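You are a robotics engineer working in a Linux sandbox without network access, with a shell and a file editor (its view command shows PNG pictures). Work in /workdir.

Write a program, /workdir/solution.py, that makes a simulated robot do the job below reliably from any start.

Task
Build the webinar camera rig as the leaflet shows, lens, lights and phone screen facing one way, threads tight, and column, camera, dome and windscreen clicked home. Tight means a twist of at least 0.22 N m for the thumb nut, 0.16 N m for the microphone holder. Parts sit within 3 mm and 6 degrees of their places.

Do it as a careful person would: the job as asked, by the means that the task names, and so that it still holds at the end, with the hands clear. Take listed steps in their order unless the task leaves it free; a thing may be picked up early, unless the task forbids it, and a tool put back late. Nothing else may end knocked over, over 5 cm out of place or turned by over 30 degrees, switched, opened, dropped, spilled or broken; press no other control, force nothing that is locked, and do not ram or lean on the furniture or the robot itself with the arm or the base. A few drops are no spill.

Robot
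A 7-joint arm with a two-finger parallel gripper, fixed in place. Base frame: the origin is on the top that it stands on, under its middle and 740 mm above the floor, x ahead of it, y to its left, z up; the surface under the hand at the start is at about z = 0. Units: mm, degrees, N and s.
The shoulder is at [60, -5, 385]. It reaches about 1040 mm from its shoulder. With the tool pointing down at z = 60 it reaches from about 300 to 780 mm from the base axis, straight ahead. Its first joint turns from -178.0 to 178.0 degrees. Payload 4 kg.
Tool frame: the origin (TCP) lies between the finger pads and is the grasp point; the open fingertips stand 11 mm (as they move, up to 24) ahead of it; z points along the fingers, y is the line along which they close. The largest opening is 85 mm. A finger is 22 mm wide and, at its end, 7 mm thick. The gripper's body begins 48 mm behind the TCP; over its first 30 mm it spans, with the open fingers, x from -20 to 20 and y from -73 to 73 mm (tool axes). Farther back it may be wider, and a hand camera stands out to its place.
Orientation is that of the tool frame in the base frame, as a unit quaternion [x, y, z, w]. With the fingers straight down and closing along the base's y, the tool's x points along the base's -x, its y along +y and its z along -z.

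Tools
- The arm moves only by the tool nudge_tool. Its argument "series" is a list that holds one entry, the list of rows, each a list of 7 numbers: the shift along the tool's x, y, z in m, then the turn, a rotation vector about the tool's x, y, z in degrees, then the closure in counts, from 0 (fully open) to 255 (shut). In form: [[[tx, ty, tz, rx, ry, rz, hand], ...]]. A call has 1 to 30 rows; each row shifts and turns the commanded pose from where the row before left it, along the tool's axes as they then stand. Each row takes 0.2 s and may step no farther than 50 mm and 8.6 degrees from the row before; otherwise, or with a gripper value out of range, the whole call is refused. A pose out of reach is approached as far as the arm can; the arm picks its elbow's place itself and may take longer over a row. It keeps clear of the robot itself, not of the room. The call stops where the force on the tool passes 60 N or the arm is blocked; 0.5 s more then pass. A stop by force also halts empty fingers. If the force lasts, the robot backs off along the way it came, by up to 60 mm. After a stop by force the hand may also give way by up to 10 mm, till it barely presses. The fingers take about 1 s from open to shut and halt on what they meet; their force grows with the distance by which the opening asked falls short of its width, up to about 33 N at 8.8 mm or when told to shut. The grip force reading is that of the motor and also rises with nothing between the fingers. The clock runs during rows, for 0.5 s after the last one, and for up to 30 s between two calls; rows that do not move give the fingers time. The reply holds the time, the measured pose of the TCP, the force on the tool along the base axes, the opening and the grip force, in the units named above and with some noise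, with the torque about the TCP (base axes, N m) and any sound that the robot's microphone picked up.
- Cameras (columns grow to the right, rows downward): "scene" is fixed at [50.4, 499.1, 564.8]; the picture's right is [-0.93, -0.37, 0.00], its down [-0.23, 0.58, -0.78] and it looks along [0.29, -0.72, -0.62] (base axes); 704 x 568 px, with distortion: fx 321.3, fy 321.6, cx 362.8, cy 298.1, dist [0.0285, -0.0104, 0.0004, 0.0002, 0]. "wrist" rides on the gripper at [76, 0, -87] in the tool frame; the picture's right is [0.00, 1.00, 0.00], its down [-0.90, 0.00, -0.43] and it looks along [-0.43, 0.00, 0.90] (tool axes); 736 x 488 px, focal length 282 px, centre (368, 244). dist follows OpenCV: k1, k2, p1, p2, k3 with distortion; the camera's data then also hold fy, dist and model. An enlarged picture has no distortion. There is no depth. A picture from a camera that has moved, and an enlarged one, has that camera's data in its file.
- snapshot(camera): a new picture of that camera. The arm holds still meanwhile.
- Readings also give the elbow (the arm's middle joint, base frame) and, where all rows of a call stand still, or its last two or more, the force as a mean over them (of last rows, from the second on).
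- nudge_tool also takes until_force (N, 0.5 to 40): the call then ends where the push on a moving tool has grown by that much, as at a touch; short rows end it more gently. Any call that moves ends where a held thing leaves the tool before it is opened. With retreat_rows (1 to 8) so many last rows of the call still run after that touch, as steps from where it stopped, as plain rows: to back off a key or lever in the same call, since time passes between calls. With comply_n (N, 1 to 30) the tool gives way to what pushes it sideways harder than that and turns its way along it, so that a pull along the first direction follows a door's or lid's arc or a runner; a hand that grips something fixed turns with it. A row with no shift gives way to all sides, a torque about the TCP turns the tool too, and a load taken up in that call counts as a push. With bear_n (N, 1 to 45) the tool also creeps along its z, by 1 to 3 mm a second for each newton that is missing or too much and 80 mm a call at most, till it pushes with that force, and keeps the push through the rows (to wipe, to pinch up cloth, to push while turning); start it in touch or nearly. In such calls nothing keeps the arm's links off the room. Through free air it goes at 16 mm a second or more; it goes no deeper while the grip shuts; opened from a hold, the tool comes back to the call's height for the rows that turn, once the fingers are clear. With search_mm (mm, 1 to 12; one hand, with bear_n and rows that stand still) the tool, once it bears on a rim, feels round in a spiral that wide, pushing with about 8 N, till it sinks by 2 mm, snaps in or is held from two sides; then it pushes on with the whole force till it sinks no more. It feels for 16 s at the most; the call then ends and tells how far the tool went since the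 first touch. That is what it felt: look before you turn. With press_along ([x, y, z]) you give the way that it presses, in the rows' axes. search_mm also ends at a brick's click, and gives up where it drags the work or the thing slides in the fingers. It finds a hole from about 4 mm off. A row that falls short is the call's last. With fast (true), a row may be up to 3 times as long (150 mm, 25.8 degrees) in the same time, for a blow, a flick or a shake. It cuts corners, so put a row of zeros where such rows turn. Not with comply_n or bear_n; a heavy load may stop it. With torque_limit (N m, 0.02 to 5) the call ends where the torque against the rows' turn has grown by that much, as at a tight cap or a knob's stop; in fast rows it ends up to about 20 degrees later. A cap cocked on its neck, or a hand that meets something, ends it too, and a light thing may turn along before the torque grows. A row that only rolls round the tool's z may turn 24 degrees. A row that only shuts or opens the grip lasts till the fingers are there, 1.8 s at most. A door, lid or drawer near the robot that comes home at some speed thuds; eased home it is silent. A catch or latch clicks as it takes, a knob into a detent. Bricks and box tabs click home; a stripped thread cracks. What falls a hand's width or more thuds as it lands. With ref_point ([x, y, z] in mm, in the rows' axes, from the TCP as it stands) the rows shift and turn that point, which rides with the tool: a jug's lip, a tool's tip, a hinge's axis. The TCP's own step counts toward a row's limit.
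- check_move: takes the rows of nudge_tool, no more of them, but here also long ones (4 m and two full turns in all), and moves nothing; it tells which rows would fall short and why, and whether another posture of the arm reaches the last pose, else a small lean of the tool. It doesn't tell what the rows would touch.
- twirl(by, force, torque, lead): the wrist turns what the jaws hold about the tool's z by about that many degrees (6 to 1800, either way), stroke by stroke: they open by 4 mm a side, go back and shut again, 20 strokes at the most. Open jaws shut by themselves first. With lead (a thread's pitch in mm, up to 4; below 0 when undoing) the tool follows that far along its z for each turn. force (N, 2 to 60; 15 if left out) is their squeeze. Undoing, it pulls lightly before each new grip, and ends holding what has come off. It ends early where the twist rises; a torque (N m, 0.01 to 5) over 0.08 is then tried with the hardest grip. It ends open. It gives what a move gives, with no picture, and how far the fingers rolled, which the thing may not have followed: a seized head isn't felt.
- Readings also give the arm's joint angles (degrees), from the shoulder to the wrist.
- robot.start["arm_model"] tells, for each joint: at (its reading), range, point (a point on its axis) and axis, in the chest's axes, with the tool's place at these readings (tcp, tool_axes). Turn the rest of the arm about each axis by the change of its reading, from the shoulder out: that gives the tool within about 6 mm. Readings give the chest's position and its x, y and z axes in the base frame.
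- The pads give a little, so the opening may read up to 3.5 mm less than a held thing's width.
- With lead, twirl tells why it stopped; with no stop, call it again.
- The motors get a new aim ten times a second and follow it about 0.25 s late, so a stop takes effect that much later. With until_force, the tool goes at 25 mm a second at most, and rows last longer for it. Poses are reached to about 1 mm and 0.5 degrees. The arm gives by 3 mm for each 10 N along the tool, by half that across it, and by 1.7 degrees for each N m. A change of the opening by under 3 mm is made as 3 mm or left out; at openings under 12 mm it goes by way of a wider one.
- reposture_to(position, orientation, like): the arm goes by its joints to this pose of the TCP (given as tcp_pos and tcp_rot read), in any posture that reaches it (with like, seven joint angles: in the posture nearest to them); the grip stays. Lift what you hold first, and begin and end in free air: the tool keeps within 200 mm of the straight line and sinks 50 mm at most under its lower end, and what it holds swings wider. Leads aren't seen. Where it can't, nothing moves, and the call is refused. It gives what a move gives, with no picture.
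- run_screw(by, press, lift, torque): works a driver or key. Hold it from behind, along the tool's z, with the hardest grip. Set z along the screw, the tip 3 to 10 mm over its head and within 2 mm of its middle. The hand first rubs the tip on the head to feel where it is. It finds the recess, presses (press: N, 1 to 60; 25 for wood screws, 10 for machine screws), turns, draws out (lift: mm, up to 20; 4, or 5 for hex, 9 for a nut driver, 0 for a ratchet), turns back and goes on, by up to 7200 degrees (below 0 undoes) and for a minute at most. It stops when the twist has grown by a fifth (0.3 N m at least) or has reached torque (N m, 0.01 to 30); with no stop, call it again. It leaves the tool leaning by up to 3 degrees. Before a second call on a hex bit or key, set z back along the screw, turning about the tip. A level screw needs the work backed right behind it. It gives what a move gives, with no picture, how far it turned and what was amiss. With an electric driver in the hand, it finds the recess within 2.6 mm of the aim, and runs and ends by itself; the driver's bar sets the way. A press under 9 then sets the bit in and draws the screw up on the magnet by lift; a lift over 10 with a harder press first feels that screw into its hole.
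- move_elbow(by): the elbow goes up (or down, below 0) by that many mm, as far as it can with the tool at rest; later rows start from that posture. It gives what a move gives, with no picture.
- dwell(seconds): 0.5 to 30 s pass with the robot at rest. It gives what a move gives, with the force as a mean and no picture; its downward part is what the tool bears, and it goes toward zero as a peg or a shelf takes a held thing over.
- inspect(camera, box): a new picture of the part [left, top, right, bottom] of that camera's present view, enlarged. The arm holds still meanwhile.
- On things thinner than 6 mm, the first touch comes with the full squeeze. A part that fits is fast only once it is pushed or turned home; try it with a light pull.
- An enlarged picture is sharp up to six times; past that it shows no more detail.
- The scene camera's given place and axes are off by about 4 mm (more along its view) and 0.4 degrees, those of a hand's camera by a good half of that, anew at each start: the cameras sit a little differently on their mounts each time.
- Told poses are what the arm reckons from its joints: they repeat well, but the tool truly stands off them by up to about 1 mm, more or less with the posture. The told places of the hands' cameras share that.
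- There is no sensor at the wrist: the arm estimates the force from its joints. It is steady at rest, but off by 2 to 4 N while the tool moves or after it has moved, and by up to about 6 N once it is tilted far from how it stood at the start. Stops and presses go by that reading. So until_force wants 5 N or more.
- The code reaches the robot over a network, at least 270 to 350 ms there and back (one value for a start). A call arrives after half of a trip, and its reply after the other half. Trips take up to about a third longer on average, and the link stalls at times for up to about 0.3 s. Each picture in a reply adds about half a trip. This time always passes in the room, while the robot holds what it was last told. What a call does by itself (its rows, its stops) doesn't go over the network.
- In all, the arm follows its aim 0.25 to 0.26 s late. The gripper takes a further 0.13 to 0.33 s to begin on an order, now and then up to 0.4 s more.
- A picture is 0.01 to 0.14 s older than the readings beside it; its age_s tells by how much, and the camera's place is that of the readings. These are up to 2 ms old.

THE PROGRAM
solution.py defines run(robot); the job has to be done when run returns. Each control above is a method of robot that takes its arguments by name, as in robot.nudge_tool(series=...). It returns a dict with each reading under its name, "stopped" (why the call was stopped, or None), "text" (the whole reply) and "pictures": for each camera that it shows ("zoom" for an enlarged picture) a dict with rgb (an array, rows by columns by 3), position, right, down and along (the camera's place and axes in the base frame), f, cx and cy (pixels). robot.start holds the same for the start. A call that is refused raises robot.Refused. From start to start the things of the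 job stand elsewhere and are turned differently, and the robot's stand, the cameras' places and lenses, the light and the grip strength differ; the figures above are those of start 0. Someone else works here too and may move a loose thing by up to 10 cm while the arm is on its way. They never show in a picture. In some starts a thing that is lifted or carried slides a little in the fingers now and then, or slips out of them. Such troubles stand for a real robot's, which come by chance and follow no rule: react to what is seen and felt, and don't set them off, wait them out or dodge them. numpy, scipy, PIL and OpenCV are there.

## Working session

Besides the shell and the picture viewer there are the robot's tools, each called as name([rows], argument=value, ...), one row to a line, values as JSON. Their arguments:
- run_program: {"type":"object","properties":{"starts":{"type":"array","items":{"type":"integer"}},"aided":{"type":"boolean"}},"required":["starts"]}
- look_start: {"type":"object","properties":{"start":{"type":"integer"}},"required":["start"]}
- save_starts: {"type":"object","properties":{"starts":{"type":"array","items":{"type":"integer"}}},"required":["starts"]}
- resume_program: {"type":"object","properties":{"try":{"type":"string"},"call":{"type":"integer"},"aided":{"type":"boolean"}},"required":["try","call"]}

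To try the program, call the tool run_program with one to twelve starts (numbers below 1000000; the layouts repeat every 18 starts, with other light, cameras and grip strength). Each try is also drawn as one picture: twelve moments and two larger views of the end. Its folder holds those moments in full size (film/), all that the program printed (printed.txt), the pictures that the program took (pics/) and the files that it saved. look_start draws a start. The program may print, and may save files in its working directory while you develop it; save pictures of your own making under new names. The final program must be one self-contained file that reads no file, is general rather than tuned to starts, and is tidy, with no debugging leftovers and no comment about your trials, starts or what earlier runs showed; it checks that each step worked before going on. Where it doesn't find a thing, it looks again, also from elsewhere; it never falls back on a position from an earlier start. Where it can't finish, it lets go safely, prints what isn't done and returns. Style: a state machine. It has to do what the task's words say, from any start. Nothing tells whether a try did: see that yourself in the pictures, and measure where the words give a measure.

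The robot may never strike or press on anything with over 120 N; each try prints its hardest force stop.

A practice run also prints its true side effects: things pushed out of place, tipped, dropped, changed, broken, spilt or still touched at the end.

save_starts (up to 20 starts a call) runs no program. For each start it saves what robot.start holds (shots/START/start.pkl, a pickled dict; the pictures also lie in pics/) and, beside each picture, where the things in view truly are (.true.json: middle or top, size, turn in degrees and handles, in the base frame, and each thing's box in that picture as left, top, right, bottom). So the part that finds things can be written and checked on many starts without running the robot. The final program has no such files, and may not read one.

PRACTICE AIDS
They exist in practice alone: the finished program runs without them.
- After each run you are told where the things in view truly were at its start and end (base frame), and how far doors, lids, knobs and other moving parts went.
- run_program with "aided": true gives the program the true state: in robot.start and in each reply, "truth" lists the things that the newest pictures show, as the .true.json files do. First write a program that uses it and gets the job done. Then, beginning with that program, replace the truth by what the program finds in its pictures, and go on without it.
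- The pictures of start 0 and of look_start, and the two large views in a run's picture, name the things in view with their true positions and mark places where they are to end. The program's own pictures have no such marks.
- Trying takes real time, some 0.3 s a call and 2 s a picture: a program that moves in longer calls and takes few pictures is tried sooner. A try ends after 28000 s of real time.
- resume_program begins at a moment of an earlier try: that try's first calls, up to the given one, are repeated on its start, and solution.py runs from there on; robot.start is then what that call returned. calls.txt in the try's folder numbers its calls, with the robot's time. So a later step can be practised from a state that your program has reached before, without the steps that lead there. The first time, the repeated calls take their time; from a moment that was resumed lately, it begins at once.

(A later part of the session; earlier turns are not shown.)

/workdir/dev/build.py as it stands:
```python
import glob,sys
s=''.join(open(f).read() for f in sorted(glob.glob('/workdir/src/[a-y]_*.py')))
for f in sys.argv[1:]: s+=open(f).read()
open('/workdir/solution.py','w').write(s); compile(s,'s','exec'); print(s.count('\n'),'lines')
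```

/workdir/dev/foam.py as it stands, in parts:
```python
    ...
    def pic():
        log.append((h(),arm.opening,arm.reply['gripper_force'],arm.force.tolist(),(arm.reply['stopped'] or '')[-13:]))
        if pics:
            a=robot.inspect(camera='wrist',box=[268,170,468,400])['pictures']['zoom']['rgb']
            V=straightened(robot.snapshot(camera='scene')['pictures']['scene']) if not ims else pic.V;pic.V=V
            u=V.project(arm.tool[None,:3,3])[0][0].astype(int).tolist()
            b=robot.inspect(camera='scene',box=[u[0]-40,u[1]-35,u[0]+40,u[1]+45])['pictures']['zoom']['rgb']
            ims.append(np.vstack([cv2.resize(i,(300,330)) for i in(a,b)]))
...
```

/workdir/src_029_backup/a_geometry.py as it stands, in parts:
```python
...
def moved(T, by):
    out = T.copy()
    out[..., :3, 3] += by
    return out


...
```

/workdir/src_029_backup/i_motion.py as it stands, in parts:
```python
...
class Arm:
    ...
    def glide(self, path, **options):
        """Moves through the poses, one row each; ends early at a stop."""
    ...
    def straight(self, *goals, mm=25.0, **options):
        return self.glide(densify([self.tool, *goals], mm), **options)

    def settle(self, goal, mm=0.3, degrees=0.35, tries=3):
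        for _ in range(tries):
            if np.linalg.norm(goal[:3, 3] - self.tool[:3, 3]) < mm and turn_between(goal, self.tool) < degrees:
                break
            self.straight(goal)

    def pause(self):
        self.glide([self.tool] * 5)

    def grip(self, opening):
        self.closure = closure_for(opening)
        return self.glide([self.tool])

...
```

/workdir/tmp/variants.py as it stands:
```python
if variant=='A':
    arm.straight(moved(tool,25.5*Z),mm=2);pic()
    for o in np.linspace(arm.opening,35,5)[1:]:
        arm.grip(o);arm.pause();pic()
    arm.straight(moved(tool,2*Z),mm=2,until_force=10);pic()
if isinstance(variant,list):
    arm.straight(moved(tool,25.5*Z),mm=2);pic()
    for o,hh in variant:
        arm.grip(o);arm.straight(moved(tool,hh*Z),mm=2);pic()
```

```bash
cd /workdir && sed -n 1,140p src/l_grasps.py && cat src/m_steps.py src/c_parts.py && cat dev/trace.py dev/ed.py dev/log.sh
```

```text
# ------------------------------------------------------------------ grasps

class Pinch:
    """Two opposite faces of a part on which the pads can close: a box that they span, and the axis between them."""

    def __init__(self, axis, x, y, z, cost=0.0):
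        box = Box(x, y, z)
        self.axis, self.cost, self.size = np.eye(3)[axis], cost, box.high - box.low
        self.width, self.centre = self.size[axis], (box.high + box.low) / 2
        spans = [[0] if k == axis else spread(-s / 2, s / 2, np.clip(s / 16, 1, 2.5)) for k, s in enumerate(self.size)]
        self.patch = np.array(list(itertools.product(*spans)))
        self.first = X if axis == 2 else -Z

    def askew(self):
        """The same faces met at a slant, which is good enough to bring a part nearer."""
        for about, degrees in itertools.product((self.first, np.cross(self.first, self.axis)), (-30, -15, 15, 30)):
            other, rot = copy.copy(self), turn(about, degrees)[:3, :3]
            other.axis, other.first, other.cost = rot @ self.axis, rot @ self.first, self.cost + abs(degrees) / 8
            other.width = np.abs(other.axis) @ np.minimum(self.size, self.width * 1.2)
            if other.width < FULL_OPENING - 8:
                yield other


# For each kind: its weight in grams, the turns about z that leave it the same, and its pinches.
HANDLING = {
    "holder": (30, 15, [Pinch(1, 2, 33.4, (0, 40)), Pinch(2, 22, 22, (0, 40), 2)]),
    "column": (140, 90, [Pinch(1, 20, 20, (40, 120))]),
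    "crossbar": (130, 360, [Pinch(0, 40, (-75, -15), (0, 10)), Pinch(1, (20, 75), 30, (0, 10)),
                            Pinch(1, (-75, -20), 30, (0, 10))]),
    "washer": (5, 15, [Pinch(1, 2, 28, (0, 5)), Pinch(2, 19, 19, (0, 5), 2)]),
    "nut": (15, 15, [Pinch(1, 2, 33.4, (4, 18)), Pinch(2, 13, 13, (0, 18), 2)]),
    "camera": (80, 360, [Pinch(0, 58, 28, (12, 46)), Pinch(1, 18, (-32, 17), (20, 38), 2),
                         Pinch(2, (8, 26), 28, (9, 49), 2), Pinch(2, (-26, -8), 28, (9, 49), 2)]),
    "dome": (5, 15, [Pinch(1, 2, 17.8, (0, 18)), Pinch(2, 7, 7, (0, 23), 1.5)]),
    "light": (80, 360, [Pinch(0, 74, 24, (17, 73)), Pinch(1, 36, (-2, 12), (25, 73)),
                        Pinch(2, (7, 37), 24, (17, 73), 1), Pinch(2, (-37, -7), 24, (17, 73), 1),
                        Pinch(0, 10, 10, (0, 17), 3)]),
    "diffuser": (20, 180, [Pinch(0, 61.8, 4.2, (0, 66)), Pinch(1, 40, 4.2, (0, 66), 8)]),
    "cradle": (50, 180, [Pinch(1, 60, 24, (0, 34)), Pinch(0, 78, 24, (0, 34), 1), Pinch(2, 60, 24, (0, 34), 1)]),
    "microphone": (70, 15, [Pinch(1, 2, 22, (0, 61)), Pinch(1, 2, 19, (61, 85), 0.5)]),
    "phone": (100, 360, [Pinch(0, 66, 9, (30, 134)), Pinch(1, 40, 9, (50, 134), 8)]),
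    "windscreen": (5, 15, [Pinch(1, 2, 36, (0, 28)), Pinch(2, 8, 8, (0, 42), 6)]),
}
FOAM = "windscreen"
SLACKS = ((7.0, 0.0), (3.0, 1.5))  # room between a pad and the part before closing, and what that costs
STAND_OFF, LIFT, HOVER, REST_RISE, RELEASE = 55.0, 30.0, 7.0, 12.0, 3.5
BACK = shift(z=-STAND_OFF)
SURE_LEAD, SLIGHT_LEAD = 0.25, 0.06  # by how much a surprising fit has to beat the expected one


class Reach:
    """All grasps of a pinch from one direction; they differ in where the pads lie on the faces."""

    def __init__(self, kind, pinch, along, closing):
        shape, self.width = SHAPES[kind], pinch.width
        self.frame = pose(np.column_stack([np.cross(closing, along), closing, along]), pinch.centre)
        patch, tip = (pinch.patch @ self.frame[:3, :3])[:, ::2], fingertip(pinch.width)
        heart, axis = apply(inverse(self.frame), [shape.skin.mean(0), (0, 0, pinch.centre[2])])[:, ::2]
        low, high = patch.min(0) + (-6, 2 - tip), patch.max(0) + (6, 22 - tip)
        step = np.clip(np.sqrt(np.prod(high - low) / 170), 1.5, 5)
        cloud = apply(inverse(self.frame), shape.cloud)
        deepest = np.array([0, cloud[:, 2].max() - tip - 1.25])  # the grasp that just clears the ground
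        ranges = [step * np.arange(a // step, b // step + 1) for a, b in zip(low - deepest, high - deepest)]
        spots = deepest + np.array(list(itertools.product(*ranges)))
        on_pad = patch - spots[:, None]
        touch = (np.abs(on_pad[..., 0]) < 10) & (on_pad[..., 1] < tip - 1) & (on_pad[..., 1] > tip - 35)
        count = np.maximum(touch.sum(1), 1)
        centre = np.einsum("np,npk->nk", touch, on_pad) / count[:, None]
        extent = np.sqrt(np.sum(touch * np.sum((on_pad - centre[:, None]) ** 2, -1), 1) / count) + 0.01
        across = self.frame[2, [2, 0]] * (1, -1)
        lever = HANDLING[kind][0] * np.linalg.norm(spots + centre - heart, axis=1)
        lever += 150 * np.abs((spots + centre - axis) @ across)
        cost = pinch.cost + (8 + lever / 200) / extent + np.square(centre[:, 0] / 7)
        depth = tip - centre[:, 1]
        cost += np.square(np.maximum(7 - depth, 0) / 4) + np.square(np.maximum(depth - 15, 0) / 5)
        cost += 9 * np.square(np.maximum(1 - np.max(touch * (tip - on_pad[..., 1]), 1) / 9, 0))
        self.spots = spots
        gaps = self.gaps(cloud, hand_boxes(self.width + 1, self.width + 14, sweep=40), 3)
        keep = (gaps > 0.2) & (cost < 20)
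        self.spots, self.cost = spots[keep], cost[keep]

    @property
    def offsets(self):
        return np.insert(self.spots, 1, 0, axis=1)

    def gaps(self, points, boxes, enough):
        """For each grasp, how far the hand stays from points that are given in this frame."""
        low, high = self.offsets.min(0), self.offsets.max(0)
        gaps = np.full(len(self.spots), float(enough))
        for middle, half in zip(*boxes):
            near = points - middle
            near = near[np.all((near > low - half - enough) & (near < high + half + enough), 1)]
            near = near[::len(near) // 700 + 1]
            if len(near):
                flat = np.maximum(*(np.abs(near[:, 2 * k] - self.spots[:, k, None]) - half[2 * k] for k in (0, 1)))
                gaps = np.minimum(gaps, np.maximum(flat, np.abs(near[:, 1]) - half[1]).min(1))
        return gaps


@functools.cache
def reaches(kind, askew):
    pinches = [other for pinch in HANDLING[kind][2] for other in (pinch.askew() if askew else [pinch])]
    found = [Reach(kind, pinch, turn(pinch.axis, degrees)[:3, :3] @ pinch.first, sign * pinch.axis)
             for pinch, degrees, sign in itertools.product(pinches, range(0, 360, 15), (1, -1))]
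    return [reach for reach in found if len(reach.spots)]


def spins(kind):
    return turn(Z, np.arange(0, 360, HANDLING[kind][1]))


def nearest_spin(kind, T, like):
    """The pose, turned in a way that leaves the part the same, that is most like another."""
    poses = T @ spins(kind)
    return poses[turn_between(poses, like).argmin()]


def alike(kind, A, B):
    return np.linalg.norm((A - B)[:3, 3]) < 20 and turn_between(nearest_spin(kind, A, B), B) < 15


def misfit(shape, seat, T):
    """How far a pose is beside a seat and over it, at its foot or its middle, and how far it is turned."""
    offsets = apply(inverse(seat) @ T, [(0, 0, 0), shape.middle * Z]) - [(0, 0, 0), shape.middle * Z]
    turned = angle(seat[:3, 2], T[:3, 2]) if shape.round else turn_between(seat, T)
    return np.linalg.norm(offsets[:, :2], axis=1).max(), offsets[0, 2], turned


def sway(shape, seat, T):
    """By how many mm its lean on a seat moves a part's middle, or its turn there its ends."""
    local = seat[:3, :3].T @ T[:3, :3]
    return max(shape.middle[2] * np.linalg.norm(local[:2, 2]), 0 if shape.round else shape.high[0] * abs(local[1, 0]))


def squeezed(held, grasp):
    """The pose in the hand after the pads have turned and pushed the part square to them."""
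    centre = apply(held, grasp[:3, 3])
    held = turned_about(held, centre, swing(held[:3, :3] @ grasp[:3, 1], Y))
    return moved(held, -centre[1] * Y)

# ------------------------------------------------------ the leaflet's steps

class Step:
    """A part goes on another at a place in that one's frame, the last `depth` mm of its way down in contact.

    When it is in, but not yet clicked, screwed or let go, it stands `rest` mm over its place.
    `click` is the push in N that clicks it home, `twist` the torque in N m that makes it tight.
    """

    def __init__(self, name, kind, on, place, depth, rest=0, click=0, twist=None):
        self.name, self.kind, self.on, self.place = name, kind, on, shift(*place)
        self.depth, self.rest, self.click, self.twist = depth, rest, click, twist


STEPS = [
    Step("microphone holder", "holder", "base", (-85, -40, 16), 11, 4, twist=0.16),
    Step("column", "column", "base", (0, 45, 8), 28, 2, click=32),
    Step("crossbar", "crossbar", "column", (0, 0, 124), 31),
    Step("washer", "washer", "column", (0, 0, 134), 21, 7),
    Step("thumb nut", "nut", "column", (0, 0, 139), 16, 6.5, twist=0.22),
    Step("camera", "camera", "crossbar", (0, -58, 1), 9, 2, click=32),
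    Step("dome", "dome", "camera", (0, 0, 49), 7, 1.5, click=32),
    Step("left light", "light", "crossbar", (-115, 0, 1), 17),
    Step("right light", "light", "crossbar", (115, 0, 1), 17),
    Step("left diffuser", "diffuser", "left light", (0, -4.8, 23), 50),
    Step("right diffuser", "diffuser", "right light", (0, -4.8, 23), 50),
    Step("cradle", "cradle", "base", (80, -40, 7), 9),
    Step("microphone", "microphone", "microphone holder", (0, 0, 16), 24),
    Step("phone", "phone", "cradle", (0, 0, 9), 25),
    Step("windscreen", "windscreen", "microphone", (0, 0, 62), 26, 2, click=12),
]
THREAD_PITCH = 1.25
PLAIN_PUSH = 9


# ------------------------------------------------------------------- parts
# Each part's frame: origin under its middle as built in, z up, the front towards -y.

FORWARD = turn(X, 90)
SHAPES = {
    "base": Shape(
        Box(260, 160, (2, 16), "slate"), Box(38, 38, (16, 36), "black").at(0, 45),
        Lathe([(4, 16), (4, 25.8), (3, 27)], "metal").at(-85, -40),
        Box(20.8, 20.8, (8, 36)).at(0, 45), Box(80, 26, (7, 16)).at(80, -40), gap=3, skin_gap=7),
    "holder": Shape(rod(16.7, 0, 40, "teal"), rod(11.7, 16, 40), rod(4.3, 0, 12)),
    "column": Shape(
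        Box(20, 20, (0, 120), "metal"), Box(35.6, 35.6, (120, 124), "metal"), Box(14, 14, (124, 132), "metal"),
        Lathe([(4, 132), (4, 154), (3.2, 155)], "metal")),
    "crossbar": Shape(
        Box(270, 30, (0, 10), "blue"), Box(40, (-75, -15), (0, 10), "blue"),
        Box(22, 22, (10, 18), "black").at(-115), Box(22, 22, (10, 18), "black").at(115),
        Box(14.8, 14.8, (0, 10)), Box(12.6, 12.6, (0, 10)).at(0, -58),
        Box(11, 11, (0, 18)).at(-115), Box(11, 11, (0, 18)).at(115), gap=2.5, skin_gap=5),
    "washer": Shape(rod(14, 0, 5, "white"), rod(4.5, 0, 5), skin_gap=3),
    "nut": Shape(rod(16.7, 4, 18, "orange"), rod(9, 0, 4, "orange"), rod(4.3, 0, 18)),
    "camera": Shape(
        RoundedBox(58, 34, (9, 49), 4, "black"), Box(12, 12, (0, 9), "metal"),
        Lathe([(3.6, 49), (3.6, 55), (2.6, 56)], "metal"),
        rod(16, 17, 25, "metal", shift(z=29) @ FORWARD), rod(14.5, 25, 32, "metal", shift(z=29) @ FORWARD)),
    "dome": Shape(Lathe([(8.9, 0), (8.9, 18.2), (4.9, 23)], "red"), rod(3.7, 0, 9), gap=1.5, skin_gap=3),
    "light": Shape(
        Box(74, (-2, 12), (23, 73), "black"), Box(74, 24, (17, 23), "black"), Box(10, 10, (0, 17), "metal"),
        *(Box(5, (-12, -2), (23, 73), "black").at(x) for x in (-34.5, 34.5)),
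        *(Box(5, (-12, -7.6), (23, 73), "black").at(x) for x in (-29.5, 29.5)),
        Box(59.6, (-2, -1), (24.7, 71.2), "lamp"), seams=True),
    "diffuser": Shape(Box(61.8, 4.2, (0, 66), "cream")),
    "cradle": Shape(Box(78, 24, (0, 9), "green"), Box(78, 24, (9, 34), "green"), Box(67.8, 10.8, (9, 34)), seams=True),
    "microphone": Shape(rod(11, 0, 61, "metal"), Lathe([(9.5, 61), (9.5, 85.7), (7.5, 88)], "black")),
    "phone": Shape(Box(65.6, 8.8, (0, 134), "pink"), Box(64.2, (-4.4, -4), (1, 133), "black"),
                   rod(2.6, 4, 4.5, "metal", shift(z=130) @ FORWARD), gap=3, skin_gap=6),
    "windscreen": Shape(
        rod(18, 0, 28, "yellow"), Lathe([(18, 28), (16, 36), (9.7, 40.5), (7.5, 41.3), (0.5, 42)], "yellow"),
        rod(9.8, 0, 26), seams=True),
}


# The board's frame: origin on the desk under its middle, turned like the base on it.
BOARD_HALF, BOARD_TOP = np.array([410, 165]), 8.0
JOB_HALF_WIDTH, JOB_BACK = 560, 590  # the walls and other people's things lie beyond
BASE_ON_BOARD = shift(0, 45, BOARD_TOP)
MAT = Shape(Box(*2 * BOARD_HALF, (0, BOARD_TOP), "mat"), gap=8, skin_gap=20)
POCKETS = [((-300, 90), 23.4, 23.4, 20), ((-200, 90), 21.4, 21.4, 22), ((-210, -15), 13.4, 13.4, 10),
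           ((210, -30), 11.4, 11.4, 18), ((320, -30), 11.4, 11.4, 18), ((210, -120), 63.4, 5.6, 22),
           ((320, -120), 63.4, 5.6, 22), ((320, 85), 67.6, 10.8, 22)]
RACK = Shape(
    *(Box(w + 12, d + 12, (8, 8 + h), "wood").at(*at) for at, w, d, h in POCKETS),
    *(Box(w, d, (8, 8 + h)).at(*at) for at, w, d, h in POCKETS),
    *(Box(10, 44, (8, 20), "wood").at(x, -82) for x in (-60, 60)), Box(48, 10, (8, 20), "wood").at(0, -122),
    *(rod(3, 8, 11, "wood").at(*at) for at in ((-300, -20), (-330, -115), (-260, -115))),
    rod(3, 8, 21, "wood").at(-190, -115), gap=2.5)
SHAPES["leaflet"] = Shape(Box(420, (0, 3), (4, 306), "paper"), gap=8, skin_gap=12)
LEAFLET_LEAN = turn(X, -30)
# Where on the board the kit keeps its parts.
HOMES = {"crossbar": [shift(0, -82, 20)], "washer": [shift(-190, -115, 16)], "phone": [shift(320, 85, 8)],
         "diffuser": [shift(x, -120, 8) for x in (210, 320)], "light": [shift(x, -30, 9) for x in (210, 320)],
         "camera": [shift(-210, -15, 9)], "column": [shift(-200, 90, 8)], "microphone": [shift(-300, 90, 8)]}
RACKED = ("crossbar", "washer", "phone", "diffuser")




# ---- practice-only tracing
import pickle,time,os,json,resource
np.set_printoptions(precision=1,suppress=True,linewidth=200)
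_log=open('o.txt','w');_n=[0,0]
def P(*x): _log.write(' '.join(f'{v:.2f}' if isinstance(v,(float,np.floating)) else str(v) for v in x)+'\n');_log.flush()
_print=print
def print(*x):
    import sys,traceback
    P('!!',*x);_print(*x)
    if sys.exception() and not isinstance(sys.exception(),Trouble): P(traceback.format_exc());_print('BUG')
def _d(A,B):
    "B relative to A in world axes"
    return f"{(B-A)[:3,3]}{Rotation.from_matrix(B[:3,:3]@A[:3,:3].T).as_rotvec(degrees=True)}"
def _ov(name,view,items):
    k=2 if view.size.max()<500 else 1
    im=(255*(view.rgb/255.)**.7).astype(np.uint8).copy()
    for sh,T in items:
        idx=edges_in_view(sh,T,view,[i for i in items if i[1] is not T],most=3000)
        for u in view.project(apply(T,sh.edge[idx]))[0]: cv2.circle(im,(int(u[0]*16),int(u[1]*16)),16,(0,255,0),-1,cv2.LINE_AA,4)
    _n[1]+=1;cv2.imwrite(f'v{_n[1]:03d}_{name}.jpg',im[:,:,::-1],[1,88])
    c=view.told;pickle.dump((dict(rgb=cv2.imencode('.jpg',view.rgb,[1,97])[1],position=c[:3,3],right=c[:3,0],down=c[:3,1],along=c[:3,2],f=view.f,cx=view.centre[0]+.5,cy=view.centre[1]+.5),view.tool,view.opening,view.mount.error,[([k for k in SHAPES if SHAPES[k] is s][0],T) for s,T in items]),open(f'v{_n[1]:03d}.pkl','wb'))
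    return _n[1]
def _h(rep):
    s=_S[0]
    return f"h={s.height()+rep['tcp_pos'][2]-s.arm.tool[2,3]:.1f}" if s.held is not None else f"z={rep['tcp_pos'][2]}"
_S=[None]
class Spy:
    def __init__(s,r): s.r=r;s.start=r.start;s.Refused=r.Refused
    def __getattr__(s,name):
        def f(**k):
            if time.time()-_t0>_LIMIT: raise TimeoutError
            try: rep=getattr(s.r,name)(**k);_n[0]+=1
            except s.Refused as e: P('   REFUSED',name,str(e)[:200],_S[0].arm.q,np.array(k.get('like',0)));raise
            if name not in('inspect','snapshot'):
                o={a:b for a,b in k.items() if a not in('series','position','orientation','like','press_along')}
                extra=[l for l in rep['text'].split('\n') if l.strip() and 'so far' not in l and l.split(':')[0].strip(' 0123456789') not in _KEYS]
                if extra or rep['stopped'] or 'bear_n' in o or name in('twirl','move_elbow'):
                    st=(rep['stopped'] or '').replace('the force on the tool changed by as much as was asked; the commanded pose now lies on the row\'s line, as far along as the tool got','TOUCH').replace('; the commanded pose is now the measured one','').replace('it sank and bears again, or is held from two sides','SANK').replace('stopped in ','')
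                    P(f"   #{_n[0]} {name[:6]}{list(o.values()) if name!='twirl' else ''} t={rep['time_s']:.0f} {_h(rep)} F={rep['ft_force']}",st,' | '.join(extra).replace('the tool went since the first touch','went')[:250],rep['joint angles'] if 'leant' in rep['text'] else '')
            return rep
        return f
_KEYS={"joints allow a turn about the tool's z of",'stopped','stopped in row','time_s','tcp_pos','tcp_rot','ft_force','torque','opening','gripper_force','joint angles','elbow','chest position','chest axes','mean force'}
def _wrap(cls,name,after):
    old=getattr(cls,name)
    def f(s,*a,**k):
        pre=dict(s.__dict__);pre['poses']={id(x):x.pose for x in a if isinstance(x,Thing)};pre['support']=s.seat() if cls is Builder and s.step else None
        r=None
        try: r=old(s,*a,**k);return r
        finally:
            try: after(s,pre,r,*a)
            except Exception as e: P('trace error',name,repr(e))
    f.__name__=name;setattr(cls,name,f)
def _m(b,t,views=None):
    views=views or t.views
    return agreement(t.shape,t.pose,views,b.standing(t)) if t.pose is not None and views else 0.
def _brd(b,t): return f"{apply(inverse(b.board),t.middle).round()} tilt {angle(t.pose[:3,2],Z):.0f}" if t.pose is not None else 'LOST'
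_wrap(Bench,'identify',lambda b,p,r,seen:P('found',[t.kind for t in b.parts if t.pose is None]))
def _pk(v):
    c=v.told;return (dict(rgb=cv2.imencode('.jpg',v.rgb,[1,97])[1],position=c[:3,3],right=c[:3,0],down=c[:3,1],along=c[:3,2],f=v.f,cx=v.centre[0]+.5,cy=v.centre[1]+.5),v.tool)
_wrap(Bench,'take_stock',lambda b,p,r,seen,wide:pickle.dump(({z:[_pk(v) for v in vs] for z,vs in seen.items()},[_pk(v) for v in wide],p['board']),open('survey.pkl','wb')))
def _ex(b,p,r,t):
    P('  examine',t.kind,_m(b,t),_brd(b,t),_d(p['poses'][id(t)],t.pose) if t.pose is not None else '',[_ov('exam_'+t.kind,v,[(t.shape,t.pose)]) for v in t.views])
_wrap(Bench,'examine',_ex)
_wrap(Bench,'confirm',lambda b,p,r,t,v:P('  confirm',r,_m(b,t,[v]),_d(p['poses'][id(t)],t.pose),_ov('conf_'+t.kind,v,[(t.shape,t.pose)])))
_wrap(Bench,'follow_leaflet',lambda b,p,r:_lf.append(b.leaflet.pose) or len(_lf)>1 and _lf[-2] is not _lf[-1] and P('  LEAFLET moved',_d(*_lf[-2:])));_lf=[]
_wrap(Bench,'look_for',lambda b,p,r,t:P('  look_for',t.kind,_brd(b,t)))
def _pl(s,p,r):
    m=s.move
    if m: P('  plan','final' if m.final else 'haul' if m.askew else 'rest',m.cost,f"tilt {angle((m.start@m.grasp)[:3,2],-Z):.0f}>{angle((m.end@m.grasp)[:3,2],-Z):.0f} w {m.width:.1f} slack {m.slack} at {m.grasp[:3,3]}",'' if m.final else apply(inverse(s.bench.board),m.end[:3,3]),'cpu',round(time.process_time()))
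_wrap(Builder,'plan',_pl)
_fit=fit_held;_last=[None,0]
def fit_held(shape,T,e,*a):
    r=_fit(shape,T,e,*a);_last[:]=e.view,agreement(shape,r[0],[e.view],a[2]),r[1];return r
def _sh(s,p,r,view=None):
    if s.held is not None:
        items=[(s.part.shape,_last[0].tool@s.held)]+([(t.shape,s.drift@t.pose) for t in s.rig.values()] if view else [])
        c=s.part.shape.middle;A,B=p['held']@shift(*c),s.held@shift(*c)
        P('  held'+' SLID'*_last[2],_last[1],'op',s.arm.opening,_d(A,B) if np.linalg.norm((A-B)[:3,3])>.7 or turn_between(A,B)>1.2 else '',_ov('held_'+s.part.kind,_last[0],items))
_wrap(Builder,'see_held',_sh)
_wrap(Builder,'align',lambda s,p,r:r and P('  aligned: seat moved',(s.drift@s.seat()-s.seat())[:3,3],'off',_d(s.destination(),s.in_hand())))
_wrap(Builder,'insert',lambda s,p,r:r and P('  inserted' if r.__name__=='push_home' else '  NOT IN',_d(s.destination(),s.in_hand()),s.arm.sounds or ''))
def _las(b,p,r,t,seat,depth):
    P('  seat',r,_m(b,t,t.views if r else _pics[-3:]),_d(seat,t.pose),[_ov('seat_'+t.kind,v,[(t.shape,t.pose)]) for v in (t.views if r else _pics[-3:])])
_wrap(Bench,'look_at_seat',_las)
_photo=Arm.photograph;_pics=[]
def _ph(s,*a,**k):
    _pics[:]=_pics[-3:]+[_photo(s,*a,**k)];return _pics[-1]
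Arm.photograph=_ph
def _save(s,p,r):
    P('==',('clear ' if s.clearing else '')+(s.step.name if s.step else 'end'),'call',_n[0],'base',_d(s.bench.board@BASE_ON_BOARD,s.bench.base.pose),'t',s.arm.reply['time_s'],'cpu',round(time.process_time()),'real',round(time.time()-_t0),'MB',resource.getrusage(0).ru_maxrss//1024)
    b=s.bench;things=[b.base,b.leaflet]+b.parts
    pickle.dump((b.board,b.cast,s.arm.mount.error,[(t.pose,t.clicked,t.racked) for t in things],{k:things.index(t) for k,t in s.rig.items()},s.arm.closure),open(f'state{_n[0]}.pkl','wb'))
_wrap(Builder,'choose',_save)
def _rv(b,p,r,things):
    views=_pics[-3:];out=[]
    for t in things:
        o=b.standing(t);T=refine(t.shape,t.pose,views,(3,2,1,.7),leeway(1.5,3),blockers=o);m=matches(t.shape,T,views,o)
        out.append(f'{t.kind[:5]} {m.mean():.2f}/{len(m)}')
    P('  review',r and r.kind,*out,[_ov('review_all',v,[(t.shape,t.pose) for t in things]) for v in views])
_wrap(Bench,'stray',_rv)
def _tr(s,p,r,goal,room,then=(),*a):
    if r:
        f=s.kin.follow(s.q,[goal,*then]);g=min(room.arm_gap(s.kin.forward(q)[1]) for q in f) if f is not None else -99
        if g<10: P('  ARMGAP',g,s.q)
_wrap(Arm,'travel',_tr)
_t0=time.time();_LIMIT=6000
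def run(robot):
    s=Builder(Spy(robot));state=s.survey;_S[0]=s
    if robot.start['time_s']>1:
        b=s.bench;things=[b.base,b.leaflet]+b.parts;path=open('/workdir/dev/resume.txt').read().strip()
        b.board,b.cast,e,L,rig,s.arm.closure=pickle.load(open(path,'rb'));s.arm.mount.set(e);_n[0]=int(path.split('state')[-1][:-4])
        for t,l in zip(things,L): t.pose,t.clicked,t.racked=l
        s.rig={k:things[i] for k,i in rig.items()};state=s.choose
        st0=pickle.load(open('/workdir/shots/0/start.pkl','rb'));robot.start.setdefault('pictures',{}).setdefault('wrist',st0['pictures']['wrist'])
    try: s.run(state)
    except Exception:
        import traceback;P(traceback.format_exc());_print('CRASH')
def sub(p,a,b):
    p=p if p[0]=='/' else __import__('glob').glob(f'/workdir/src/{p}_*.py')[0]
    s=open(p).read(); assert a in s,(p,a); open(p,'w').write(s.replace(a,b))
def between(p,a,b,new):
    p=p if p[0]=='/' else __import__('glob').glob(f'/workdir/src/{p}_*.py')[0]
    s=open(p).read(); i=s.index(a); j=s.index(b,i) if b else len(s); open(p,'w').write(s[:i]+new+s[j:])
#!/bin/bash
# usage: log.sh RUN_START [from-regex] [to-regex]
sed -n "/${2:-^}/,/${3:-NEVERMATCH}/p" /workdir/runs/${1/_/_start}/o.txt | grep -v -E "held 0.[789][0-9] op [0-9.]*  [0-9]*$|^found" | sed -E 's/\[ +/[/g; s/ +/ /g; s/-0\. /0 /g; s/-0\.\]/0]/g; s/ \]/]/g; s/\. / /g; s/\.\]/]/g; s/ MB [0-9]+//; s/, / /g; s/nudge_//' | sed -E "s#\|? ?stops so far.*##" | grep -v -E "^ #[0-9]+ \[[0-9]*\] t=[0-9]+ [hz]=[-0-9.]+ F=\[[^]]*\] *$" | cut -c1-${W:-170}
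```

```bash
cd /workdir && ls runs/0*/foam.txt | wc -l && V='[[23,24.5],[28,21],[31,15],[33,4]]' && echo "[9,[$V,2,0,-4,0],[$V,-2,1,-4,0],[$V,0,-1.5,-4,0],[$V,0,0,-7,0]]" > tmp/exp.json && python3 dev/build.py dev/foam.py
```

```text
9
2968 lines
```

resume_program(try="024_start50", call=122)

```text
start 50: the program ran to its end; ended at 331 s after 14 calls; force stops 0; side effects: none; picture: runs/039_start50/film.png
truly, at the start (base frame, mm): crossbar middle [340.0, 457.0, 29.0], turned 180.0 degrees; thick washer middle [530.0, 460.0, 19.0], turned 180.0 degrees; video light middle [103.0, 391.0, 33.0], turned 155.0 degrees; diffuser middle [130.0, 465.0, 41.0], turned 180.0 degrees; video light middle [-27.0, 318.0, 20.0], turned 34.0 degrees; diffuser middle [20.0, 465.0, 41.0], turned 180.0 degrees; pencil microphone middle [683.0, 235.0, 52.0], turned -18.0 degrees; phone cradle middle [130.0, 260.0, 25.0], turned 180.0 degrees; pink phone middle [20.0, 260.0, 75.0], turned 180.0 degrees; square column middle [649.0, 376.0, 23.0], turned -8.0 degrees; thumb nut middle [587.0, 264.0, 17.0], turned 149.0 degrees; small camera middle [688.0, 492.0, 36.0], turned 103.0 degrees; signal dome middle [745.0, 427.0, 17.0], turned -149.0 degrees; microphone holder middle [600.0, 189.0, 28.0], turned 16.0 degrees; foam windscreen middle [768.0, 262.0, 24.0], turned -21.0 degrees; rig base middle [340.0, 300.0, 26.0], turned 180.0 degrees
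truly, at the end (base frame, mm): crossbar middle [340.0, 457.0, 29.0], turned 180.0 degrees; thick washer middle [530.0, 460.0, 19.0], turned 180.0 degrees; video light middle [103.0, 392.0, 33.0], turned 155.0 degrees; diffuser middle [130.0, 465.0, 41.0], turned 180.0 degrees; video light middle [-27.0, 318.0, 20.0], turned 34.0 degrees; diffuser middle [20.0, 465.0, 41.0], turned 180.0 degrees; pencil microphone middle [425.0, 340.0, 84.0], turned -160.0 degrees; phone cradle middle [130.0, 260.0, 25.0], turned 180.0 degrees; pink phone middle [20.0, 260.0, 75.0], turned 180.0 degrees; square column middle [649.0, 376.0, 23.0], turned -8.0 degrees; thumb nut middle [587.0, 264.0, 17.0], turned 149.0 degrees; small camera middle [688.0, 492.0, 36.0], turned 103.0 degrees; signal dome middle [745.0, 427.0, 17.0], turned -149.0 degrees; microphone holder middle [425.0, 340.0, 44.0], turned 152.0 degrees; foam windscreen middle [380.0, 396.0, 38.0], turned -174.0 degrees; rig base middle [340.0, 300.0, 26.0], turned -180.0 degrees
[[[23, 24.5], [28, 21], [31, 15], [33, 4]], 2, 0, -4, 0]
(np.float64(25.5), 17.2, 34.1, [-2.2, -1.9, 12.5], '') (np.float64(16.7), 24.8, 4.2, [-1.1, -1.1, 6.7], '') (np.float64(15.4), 29.2, 2.0, [-1.5, -1.3, 3.6], '') (np.float64(10.2), 30.9, 0.1, [-1.3, -1.2, 0.5], ' measured one') (np.float64(-0.4), 33.6, 0.0, [-1.2, -0.4, 0.6], '') {'thud'}
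```

```bash
cd /workdir && cat > tmp/variants.py <<'E'
for o,hh in variant:
    arm.grip(o);arm.pause();arm.straight(moved(tool,hh*Z),mm=2);pic()
E
V='[[23,28.8],[28.5,28.8],[28.5,18],[33,4]]' && echo "[10,[$V,2,0,0,1],[$V,-2,1,0,0],[$V,0,-1.5,0,0],[$V,0,0,0,0]]" > tmp/exp.json; ls dev; sed -n '/def squashed/,/^$/p' src/b_solids.py
```

```text
base0.py
build.py
collect.py
ed.py
foam.py
kin0.py
lib.py
log.sh
show.py
t_collect.py
t_foam.py
t_foam2.py
t_settle.py
t_survey.py
trace.py
    def squashed(self, direction, width):
        """A turned body as it looks when it is pressed to some width along a direction."""
        share = width / np.ptp(self.edge @ direction)
        flatten = pose(np.eye(3) + (share - 1) * np.outer(direction, direction))
        scale = shift(*self.middle) @ flatten @ shift(*-self.middle)
        return Shape(*(piece.mapped(scale) for piece in self.pieces), seams=self.seams)
```

resume_program(try="024_start50", call=122)

```text
start 50: the program ran to its end; ended at 340 s after 26 calls; force stops 0; side effects: none; picture: runs/040_start50/film.png
truly, at the start (base frame, mm): crossbar middle [340.0, 457.0, 29.0], turned 180.0 degrees; thick washer middle [530.0, 460.0, 19.0], turned 180.0 degrees; video light middle [103.0, 391.0, 33.0], turned 155.0 degrees; diffuser middle [130.0, 465.0, 41.0], turned 180.0 degrees; video light middle [-27.0, 318.0, 20.0], turned 34.0 degrees; diffuser middle [20.0, 465.0, 41.0], turned 180.0 degrees; pencil microphone middle [683.0, 235.0, 52.0], turned -18.0 degrees; phone cradle middle [130.0, 260.0, 25.0], turned 180.0 degrees; pink phone middle [20.0, 260.0, 75.0], turned 180.0 degrees; square column middle [649.0, 376.0, 23.0], turned -8.0 degrees; thumb nut middle [587.0, 264.0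, 17.0], turned 149.0 degrees; small camera middle [688.0, 492.0, 36.0], turned 103.0 degrees; signal dome middle [745.0, 427.0, 17.0], turned -149.0 degrees; microphone holder middle [600.0, 189.0, 28.0], turned 16.0 degrees; foam windscreen middle [768.0, 262.0, 24.0], turned -21.0 degrees; rig base middle [340.0, 300.0, 26.0], turned 180.0 degrees
truly, at the end (base frame, mm): crossbar middle [340.0, 457.0, 29.0], turned 180.0 degrees; thick washer middle [530.0, 460.0, 19.0], turned 180.0 degrees; video light middle [103.0, 392.0, 33.0], turned 155.0 degrees; diffuser middle [130.0, 465.0, 41.0], turned 180.0 degrees; video light middle [-27.0, 318.0, 20.0], turned 34.0 degrees; diffuser middle [20.0, 465.0, 41.0], turned 180.0 degrees; pencil microphone middle [425.0, 340.0, 84.0], turned -160.0 degrees; phone cradle middle [130.0, 260.0, 25.0], turned 180.0 degrees; pink phone middle [20.0, 260.0, 75.0], turned 180.0 degrees; square column middle [649.0, 376.0, 23.0], turned -8.0 degrees; thumb nut middle [587.0, 264.0, 17.0], turned 149.0 degrees; small camera middle [688.0, 492.0, 36.0], turned 103.0 degrees; signal dome middle [745.0, 427.0, 17.0], turned -149.0 degrees; microphone holder middle [425.0, 340.0, 44.0], turned 152.0 degrees; foam windscreen middle [390.0, 395.0, 38.0], turned 150.0 degrees; rig base middle [340.0, 300.0, 26.0], turned 180.0 degrees
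[[[23, 28.8], [28.5, 28.8], [28.5, 18], [33, 4]], 2, 0, 0, 1]
(np.float64(28.9), 25.2, 3.9, [-0.8, -0.5, 1.0], '') (np.float64(29.1), 29.6, 1.9, [-0.6, -0.5, 0.2], '') (np.float64(19.6), 29.2, 2.5, [-0.8, 0.2, 3.4], '') (np.float64(4.1), 33.2, 0.4, [-1.9, 0.5, 0.4], '') set()
```

View /workdir/tmp/a.jpg

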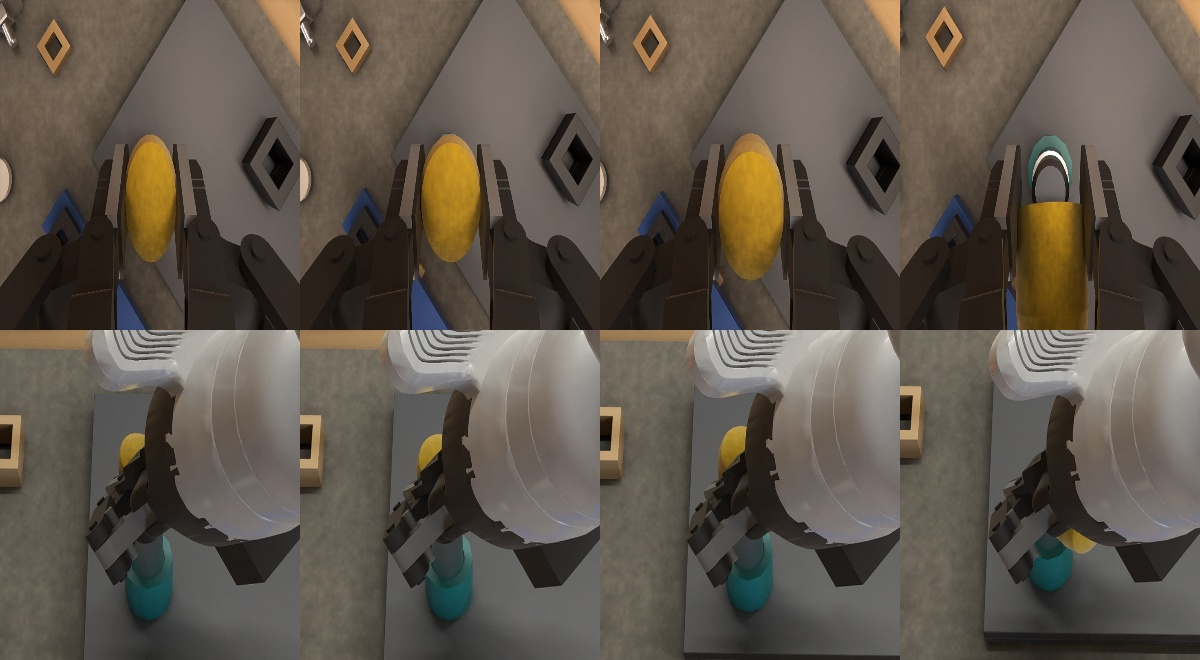

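```bash
cd /workdir && cat > tmp/variants.py <<'E'
O,r,pitch,low=variant
for o in np.linspace(arm.opening,O,4)[1:]:
    arm.grip(o);arm.pause()
arm.settle(moved(tool,28*Z));pic()
n=int((27-low)/pitch*8)
arm.glide([moved(tool,(27-(27-low)*k/n)*Z+r*min(1,(n-k)/8)*np.array([np.cos(k*np.pi/4),np.sin(k*np.pi/4),0])) for k in range(n+1)]);pic()
arm.straight(moved(tool,12*Z),mm=2,until_force=10);pic()
arm.straight(moved(tool,2*Z),mm=2,until_force=10);pic()
E
echo "[11,[[32,2,1.5,19],2,0,0,1],[[32,2,1.5,19],-2,1,0,0],[[32,0,4,19],0,0,0,0]]" > tmp/exp.json; ls runs/0*/foam.txt | wc -l
```

```text
11
```

resume_program(try="024_start50", call=122)

```text
start 50: the program ran to its end; ended at 347 s after 27 calls; force stops 0; side effects: none; picture: runs/041_start50/film.png
truly, at the start (base frame, mm): crossbar middle [340.0, 457.0, 29.0], turned 180.0 degrees; thick washer middle [530.0, 460.0, 19.0], turned 180.0 degrees; video light middle [103.0, 391.0, 33.0], turned 155.0 degrees; diffuser middle [130.0, 465.0, 41.0], turned 180.0 degrees; video light middle [-27.0, 318.0, 20.0], turned 34.0 degrees; diffuser middle [20.0, 465.0, 41.0], turned 180.0 degrees; pencil microphone middle [683.0, 235.0, 52.0], turned -18.0 degrees; phone cradle middle [130.0, 260.0, 25.0], turned 180.0 degrees; pink phone middle [20.0, 260.0, 75.0], turned 180.0 degrees; square column middle [649.0, 376.0, 23.0], turned -8.0 degrees; thumb nut middle [587.0, 264.0, 17.0], turned 149.0 degrees; small camera middle [688.0, 492.0, 36.0], turned 103.0 degrees; signal dome middle [745.0, 427.0, 17.0], turned -149.0 degrees; microphone holder middle [600.0, 189.0, 28.0], turned 16.0 degrees; foam windscreen middle [768.0, 262.0, 24.0], turned -21.0 degrees; rig base middle [340.0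, 300.0, 26.0], turned 180.0 degrees
truly, at the end (base frame, mm): crossbar middle [340.0, 457.0, 29.0], turned 180.0 degrees; thick washer middle [530.0, 460.0, 19.0], turned 180.0 degrees; video light middle [103.0, 392.0, 33.0], turned 155.0 degrees; diffuser middle [130.0, 465.0, 41.0], turned 180.0 degrees; video light middle [-27.0, 318.0, 20.0], turned 34.0 degrees; diffuser middle [20.0, 465.0, 41.0], turned 180.0 degrees; pencil microphone middle [425.0, 340.0, 84.0], turned -160.0 degrees; phone cradle middle [130.0, 260.0, 25.0], turned 180.0 degrees; pink phone middle [20.0, 260.0, 75.0], turned 180.0 degrees; square column middle [649.0, 376.0, 23.0], turned -8.0 degrees; thumb nut middle [587.0, 264.0, 17.0], turned 149.0 degrees; small camera middle [688.0, 492.0, 36.0], turned 103.0 degrees; signal dome middle [745.0, 427.0, 17.0], turned -149.0 degrees; microphone holder middle [425.0, 340.0, 44.0], turned 152.0 degrees; foam windscreen middle [396.0, 396.0, 38.0], turned 174.0 degrees; rig base middle [340.0, 300.0, 26.0], turned 180.0 degrees
[[32, 2, 1.5, 19], 2, 0, 0, 1]
(np.float64(27.7), 32.3, 1.3, [-0.7, 0.5, 0.8], '') (np.float64(18.4), 32.3, 0.8, [-0.8, 1.5, 1.6], '') (np.float64(11.9), 31.9, 0.6, [-0.8, 1.7, 2.8], '') (np.float64(2.1), 32.3, 1.5, [-0.1, 0.4, 3.3], '') set()
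```

View /workdir/tmp/a.jpg

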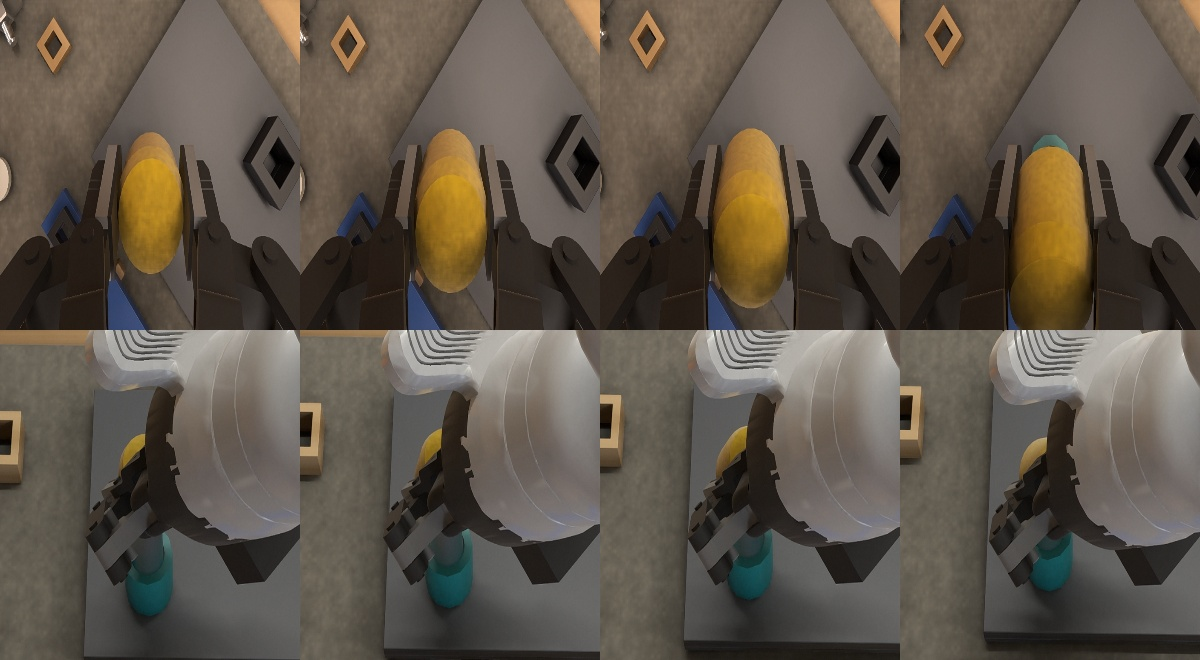

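```bash
cd /workdir && ls runs/036*; for r in runs/03[0-9]* runs/04*; do echo $r; cat $r/printed.txt | sed 's/np.float64//g' | cut -c1-420; done; W=170 dev/log.sh 024_50 "== windscreen" | head -20; cat dev/t_foam2.py
```

```text
calls.txt
film
film.png
foam.txt
printed.txt
solution.py
runs/030_start50
['A', 0, 0, 0, 1]
((25.8), 17.2, 33.8, [-1.7, -1.4, 0.8], '') ((27.6), 23.9, 5.8, [-2.0, -1.4, 0.6], ' measured one') ((28.4), 25.6, 4.4, [-1.5, -1.3, 1.7], '') ((27.3), 31.5, 0.9, [-1.7, -1.1, -0.2], '') ((27.3), 35.3, 0.2, [-1.6, -1.1, -0.1], '') ((2.3), 35.3, 0.1, [-1.2, -1.5, 1.1], '') set()
runs/031_start50
[[[23, 24.5], [29, 22], [32, 20], [35, 2]], 0, 0, 0, 1]
((25.8), 17.2, 33.8, [-1.7, -1.4, 0.8], '') ((25.8), 25.2, 4.5, [-1.9, -1.5, 2.9], '') ((22.5), 29.6, 0.9, [-2.3, -0.9, 1.6], '') ((20.1), 32.8, 0.8, [-2.0, 0.0, 1.5], '') ((1.4), 35.7, 0.1, [-0.4, -0.2, 0.1], '') set()
runs/032_start50
[[[23, 24.5], [29, 22], [32, 8]], 0, 0, 0, 0]
((25.8), 17.2, 33.8, [-1.8, -1.3, 0.8], '') ((25.7), 25.2, 5.3, [-1.8, -1.6, 2.8], '') ((23.2), 30.0, 1.9, [-1.6, -1.2, 2.2], '') ((8.5), 32.3, 1.5, [-1.1, -0.5, 3.3], '') set()
runs/033_start50
[[[23, 24.5], [28, 22], [31, 18], [34, 10], [38, 10]], 0, 0, 0, 0]
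((25.8), 17.2, 33.8, [-1.8, -1.3, 0.8], '') ((25.7), 25.2, 5.3, [-1.8, -1.6, 2.8], '') ((23.1), 28.3, 2.5, [-0.5, -1.0, 2.1], '') ((18.5), 31.5, 1.2, [-1.1, -0.6, 2.6], '') ((9.4), 34.4, 0.4, [-0.8, -0.5, 1.0], '') ((10.4), 38.4, 0.0, [-0.9, 0.0, 0.0], '') set()
runs/034_start50
[[[23, 24.5], [29, 22], [32, 18], [40, 18]], 0, 0, 0, 0]
((25.8), 17.2, 33.8, [-1.7, -1.4, 0.8], '') ((25.7), 25.2, 5.3, [-1.8, -1.6, 2.8], '') ((23.2), 30.0, 1.9, [-1.6, -1.2, 2.2], '') ((18.5), 32.3, 1.5, [-2.0, -0.9, 1.5], '') ((17.2), 40.3, 0.1, [-1.2, -1.0, 0.6], '') set()
runs/035_start50
[[[23, 24.5], [28, 21], [31, 15], [33, 4]], 2, 0, 0, 0]
((25.8), 17.2, 33.8, [-1.3, -0.2, 2.2], '') ((25.3), 24.8, 4.7, [-1.7, -0.4, 0.5], '') ((21.6), 27.5, 0.0, [-1.0, -0.4, -0.2], '') ((14.8), 30.9, 0.1, [-1.3, -0.5, 0.9], '') ((4.3), 33.6, 0.1, [-1.1, 0.4, 0.6], '') set()
runs/036_start50
[[[23, 24.5], [28, 21], [31, 15], [33, 4]], -2, 1, 0, 0]
((26.0), 17.2, 33.5, [-1.9, -0.2, 2.6], '') ((25.6), 25.2, 4.5, [-1.5, -0.6, 2.8], '') ((21.9), 28.3, 2.2, [-1.2, -0.9, 3.4], '') ((15.8), 30.9, 0.1, [-1.2, -0.7, 0.9], '') ((3.6), 34.0, 0.2, [-0.3, -1.0, 0.7], '') set()
runs/037_start50
[[[23, 24.5], [28, 21], [31, 15], [33, 4]], 0, -1.5, 4, 0]
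((30.1), 17.2, 34.1, [-1.8, -0.5, 0.9], '') ((30.0), 25.2, 5.1, [-1.8, -0.9, 4.6], '') ((26.5), 29.2, 2.9, [-1.1, -1.2, 5.1], '') ((19.2), 41.2, 0.1, [-1.5, 0.6, 0.3], '') ((7.7), 34.0, 0.0, [-0.7, -0.6, 1.1], '') set()
runs/038_start50
[[[23, 24.5], [28, 21], [31, 15], [33, 4]], 1, 1, -4, 0]
((25.6), 17.2, 33.1, [-1.7, -1.4, 13.0], '') ((17.5), 24.4, 4.7, [-1.3, -0.7, 7.0], '') ((14.9), 28.8, 3.0, [-0.5, 1.7, 3.0], '') ((11.7), 31.5, 0.9, [-1.1, -0.3, 0.3], '') ((0.4), 31.5, 0.9, [-0.9, -0.5, 0.5], '') set()
runs/039_start50
[[[23, 24.5], [28, 21], [31, 15], [33, 4]], 2, 0, -4, 0]
((25.5), 17.2, 34.1, [-2.2, -1.9, 12.5], '') ((16.7), 24.8, 4.2, [-1.1, -1.1, 6.7], '') ((15.4), 29.2, 2.0, [-1.5, -1.3, 3.6], '') ((10.2), 30.9, 0.1, [-1.3, -1.2, 0.5], ' measured one') ((-0.4), 33.6, 0.0, [-1.2, -0.4, 0.6], '') {'thud'}
runs/040_start50
[[[23, 28.8], [28.5, 28.8], [28.5, 18], [33, 4]], 2, 0, 0, 1]
((28.9), 25.2, 3.9, [-0.8, -0.5, 1.0], '') ((29.1), 29.6, 1.9, [-0.6, -0.5, 0.2], '') ((19.6), 29.2, 2.5, [-0.8, 0.2, 3.4], '') ((4.1), 33.2, 0.4, [-1.9, 0.5, 0.4], '') set()
runs/041_start50
[[32, 2, 1.5, 19], 2, 0, 0, 1]
((27.7), 32.3, 1.3, [-0.7, 0.5, 0.8], '') ((18.4), 32.3, 0.8, [-0.8, 1.5, 1.6], '') ((11.9), 31.9, 0.6, [-0.8, 1.7, 2.8], '') ((2.1), 32.3, 1.5, [-0.1, 0.4, 3.3], '') set()
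== windscreen call 105 base [0 0 0][0 0 0] t 280.50 cpu 65 real 719
 examine windscreen 0.90 [-428 83 25] tilt 16 [-0.1 0.1 0.2][-43.5 -1.9 -152.4] [18 19]
 plan final 1.78 tilt 14>30 w 36.0 slack 7.0 at [-3.1 0 24.5] cpu 68
 confirm True 0.82 [0 0 0][0 0 -0.1] 20
 grip op 17.20 34.00 set() -69.57
 held 0.50 op 17.20 21
 grip op 17.20 34.10 set() 39.75
 held 0.48 op 17.20 22
 aligned: seat moved [0 0 0] off [0.1 0 28.8][0.2 0 0.1]
 grip op 17.20 34.40 set() 25.72
 #126 [] t=316 h=26.2 F=[-1.3 -0.1 2.7] row 4: the held thing left the tool 
 #128 [] t=319 h=26.7 F=[-0.9 0.1 2.0] row 5: the held thing left the tool 
 seat False 0.17 [0.3 -0.3 1.7][0.2 -0.1 -0.1] [23 24 25]
!! windscreen: the part isn't on its seat
 examine windscreen 0.21 LOST []
!! windscreen: the part isn't to be seen
 look_for windscreen 0.75 [-157 52 27] tilt 87
 examine windscreen 0.82 [-157 52 26] tilt 87 [0.2 0.3 -0.2][0 0 -0.3] [26 27]
 plan final 3.46 tilt 12>75 w 36.0 slack 7.0 at [-14.9 0 18] cpu 78
 confirm True 0.84 [0.1 -0.2 0.4][-1.9 0 0.2] 28

def run(robot):
    st0=pickle.load(open('/workdir/shots/0/start.pkl','rb'));robot.start.setdefault('pictures',{}).setdefault('wrist',st0['pictures']['wrist']);robot.start.setdefault('arm_model',st0['arm_model'])
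    s=Builder(Spy(robot));_S[0]=s;a=s.arm;a.closure=closure_for(21);T0=a.tool.copy()
    def rep(tag,pic=False):
        t=''
        if pic:
            v=a.photograph(apply(a.tool,CORNERS*(30,30,30)+(0,0,20)));_n[1]+=1;cv2.imwrite(f'p{_n[1]}.jpg',v.rgb[:,:,::-1])
            r=robot.snapshot(camera='wrist');t=[(x) for x in r.get('truth',[]) if 'foam' in str(x) or 'pencil' in str(x)]
            t=[{k:x[k] for k in x if k in('middle','size')} for x in t]
        P(tag,'h',29.8+a.tool[2,3]-T0[2,3],'op',a.opening,a.reply['gripper_force'],a.force,a.sounds,t)
    rep('start',1)
    a.straight(moved(T0,-3.5*Z),mm=2);rep('touch',1)
    for o in (26,30,34.5):
        a.grip(o);rep('opened');a.glide([a.tool]*5);rep('waited',1)
    for k in range(1,7):
        a.straight(moved(T0,-(3.5+4*k)*Z),mm=1.5);rep('down',k%2==0)
    a.grip(44);rep('open',1)
    a.straight(moved(a.tool,50*Z));rep('left',1)
    a.grip(0)
    foam=T0@shift(z=7.5)
    tool=turned_about(a.tool,a.tool[:3,3],swing(a.tool[:3,2],-Z));tool[:2,3]=(475,340);a.straight(tool);a.settle(tool)
    a.straight(moved(tool,-60*Z),mm=2.5,until_force=6);rep('on top',1)
    for f in (8,14,20,30):
        a.bear(f,rows=12);rep(f'bear {f}',1)
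    a.straight(moved(a.tool,50*Z));a.grip(60);rep('end',1)
```

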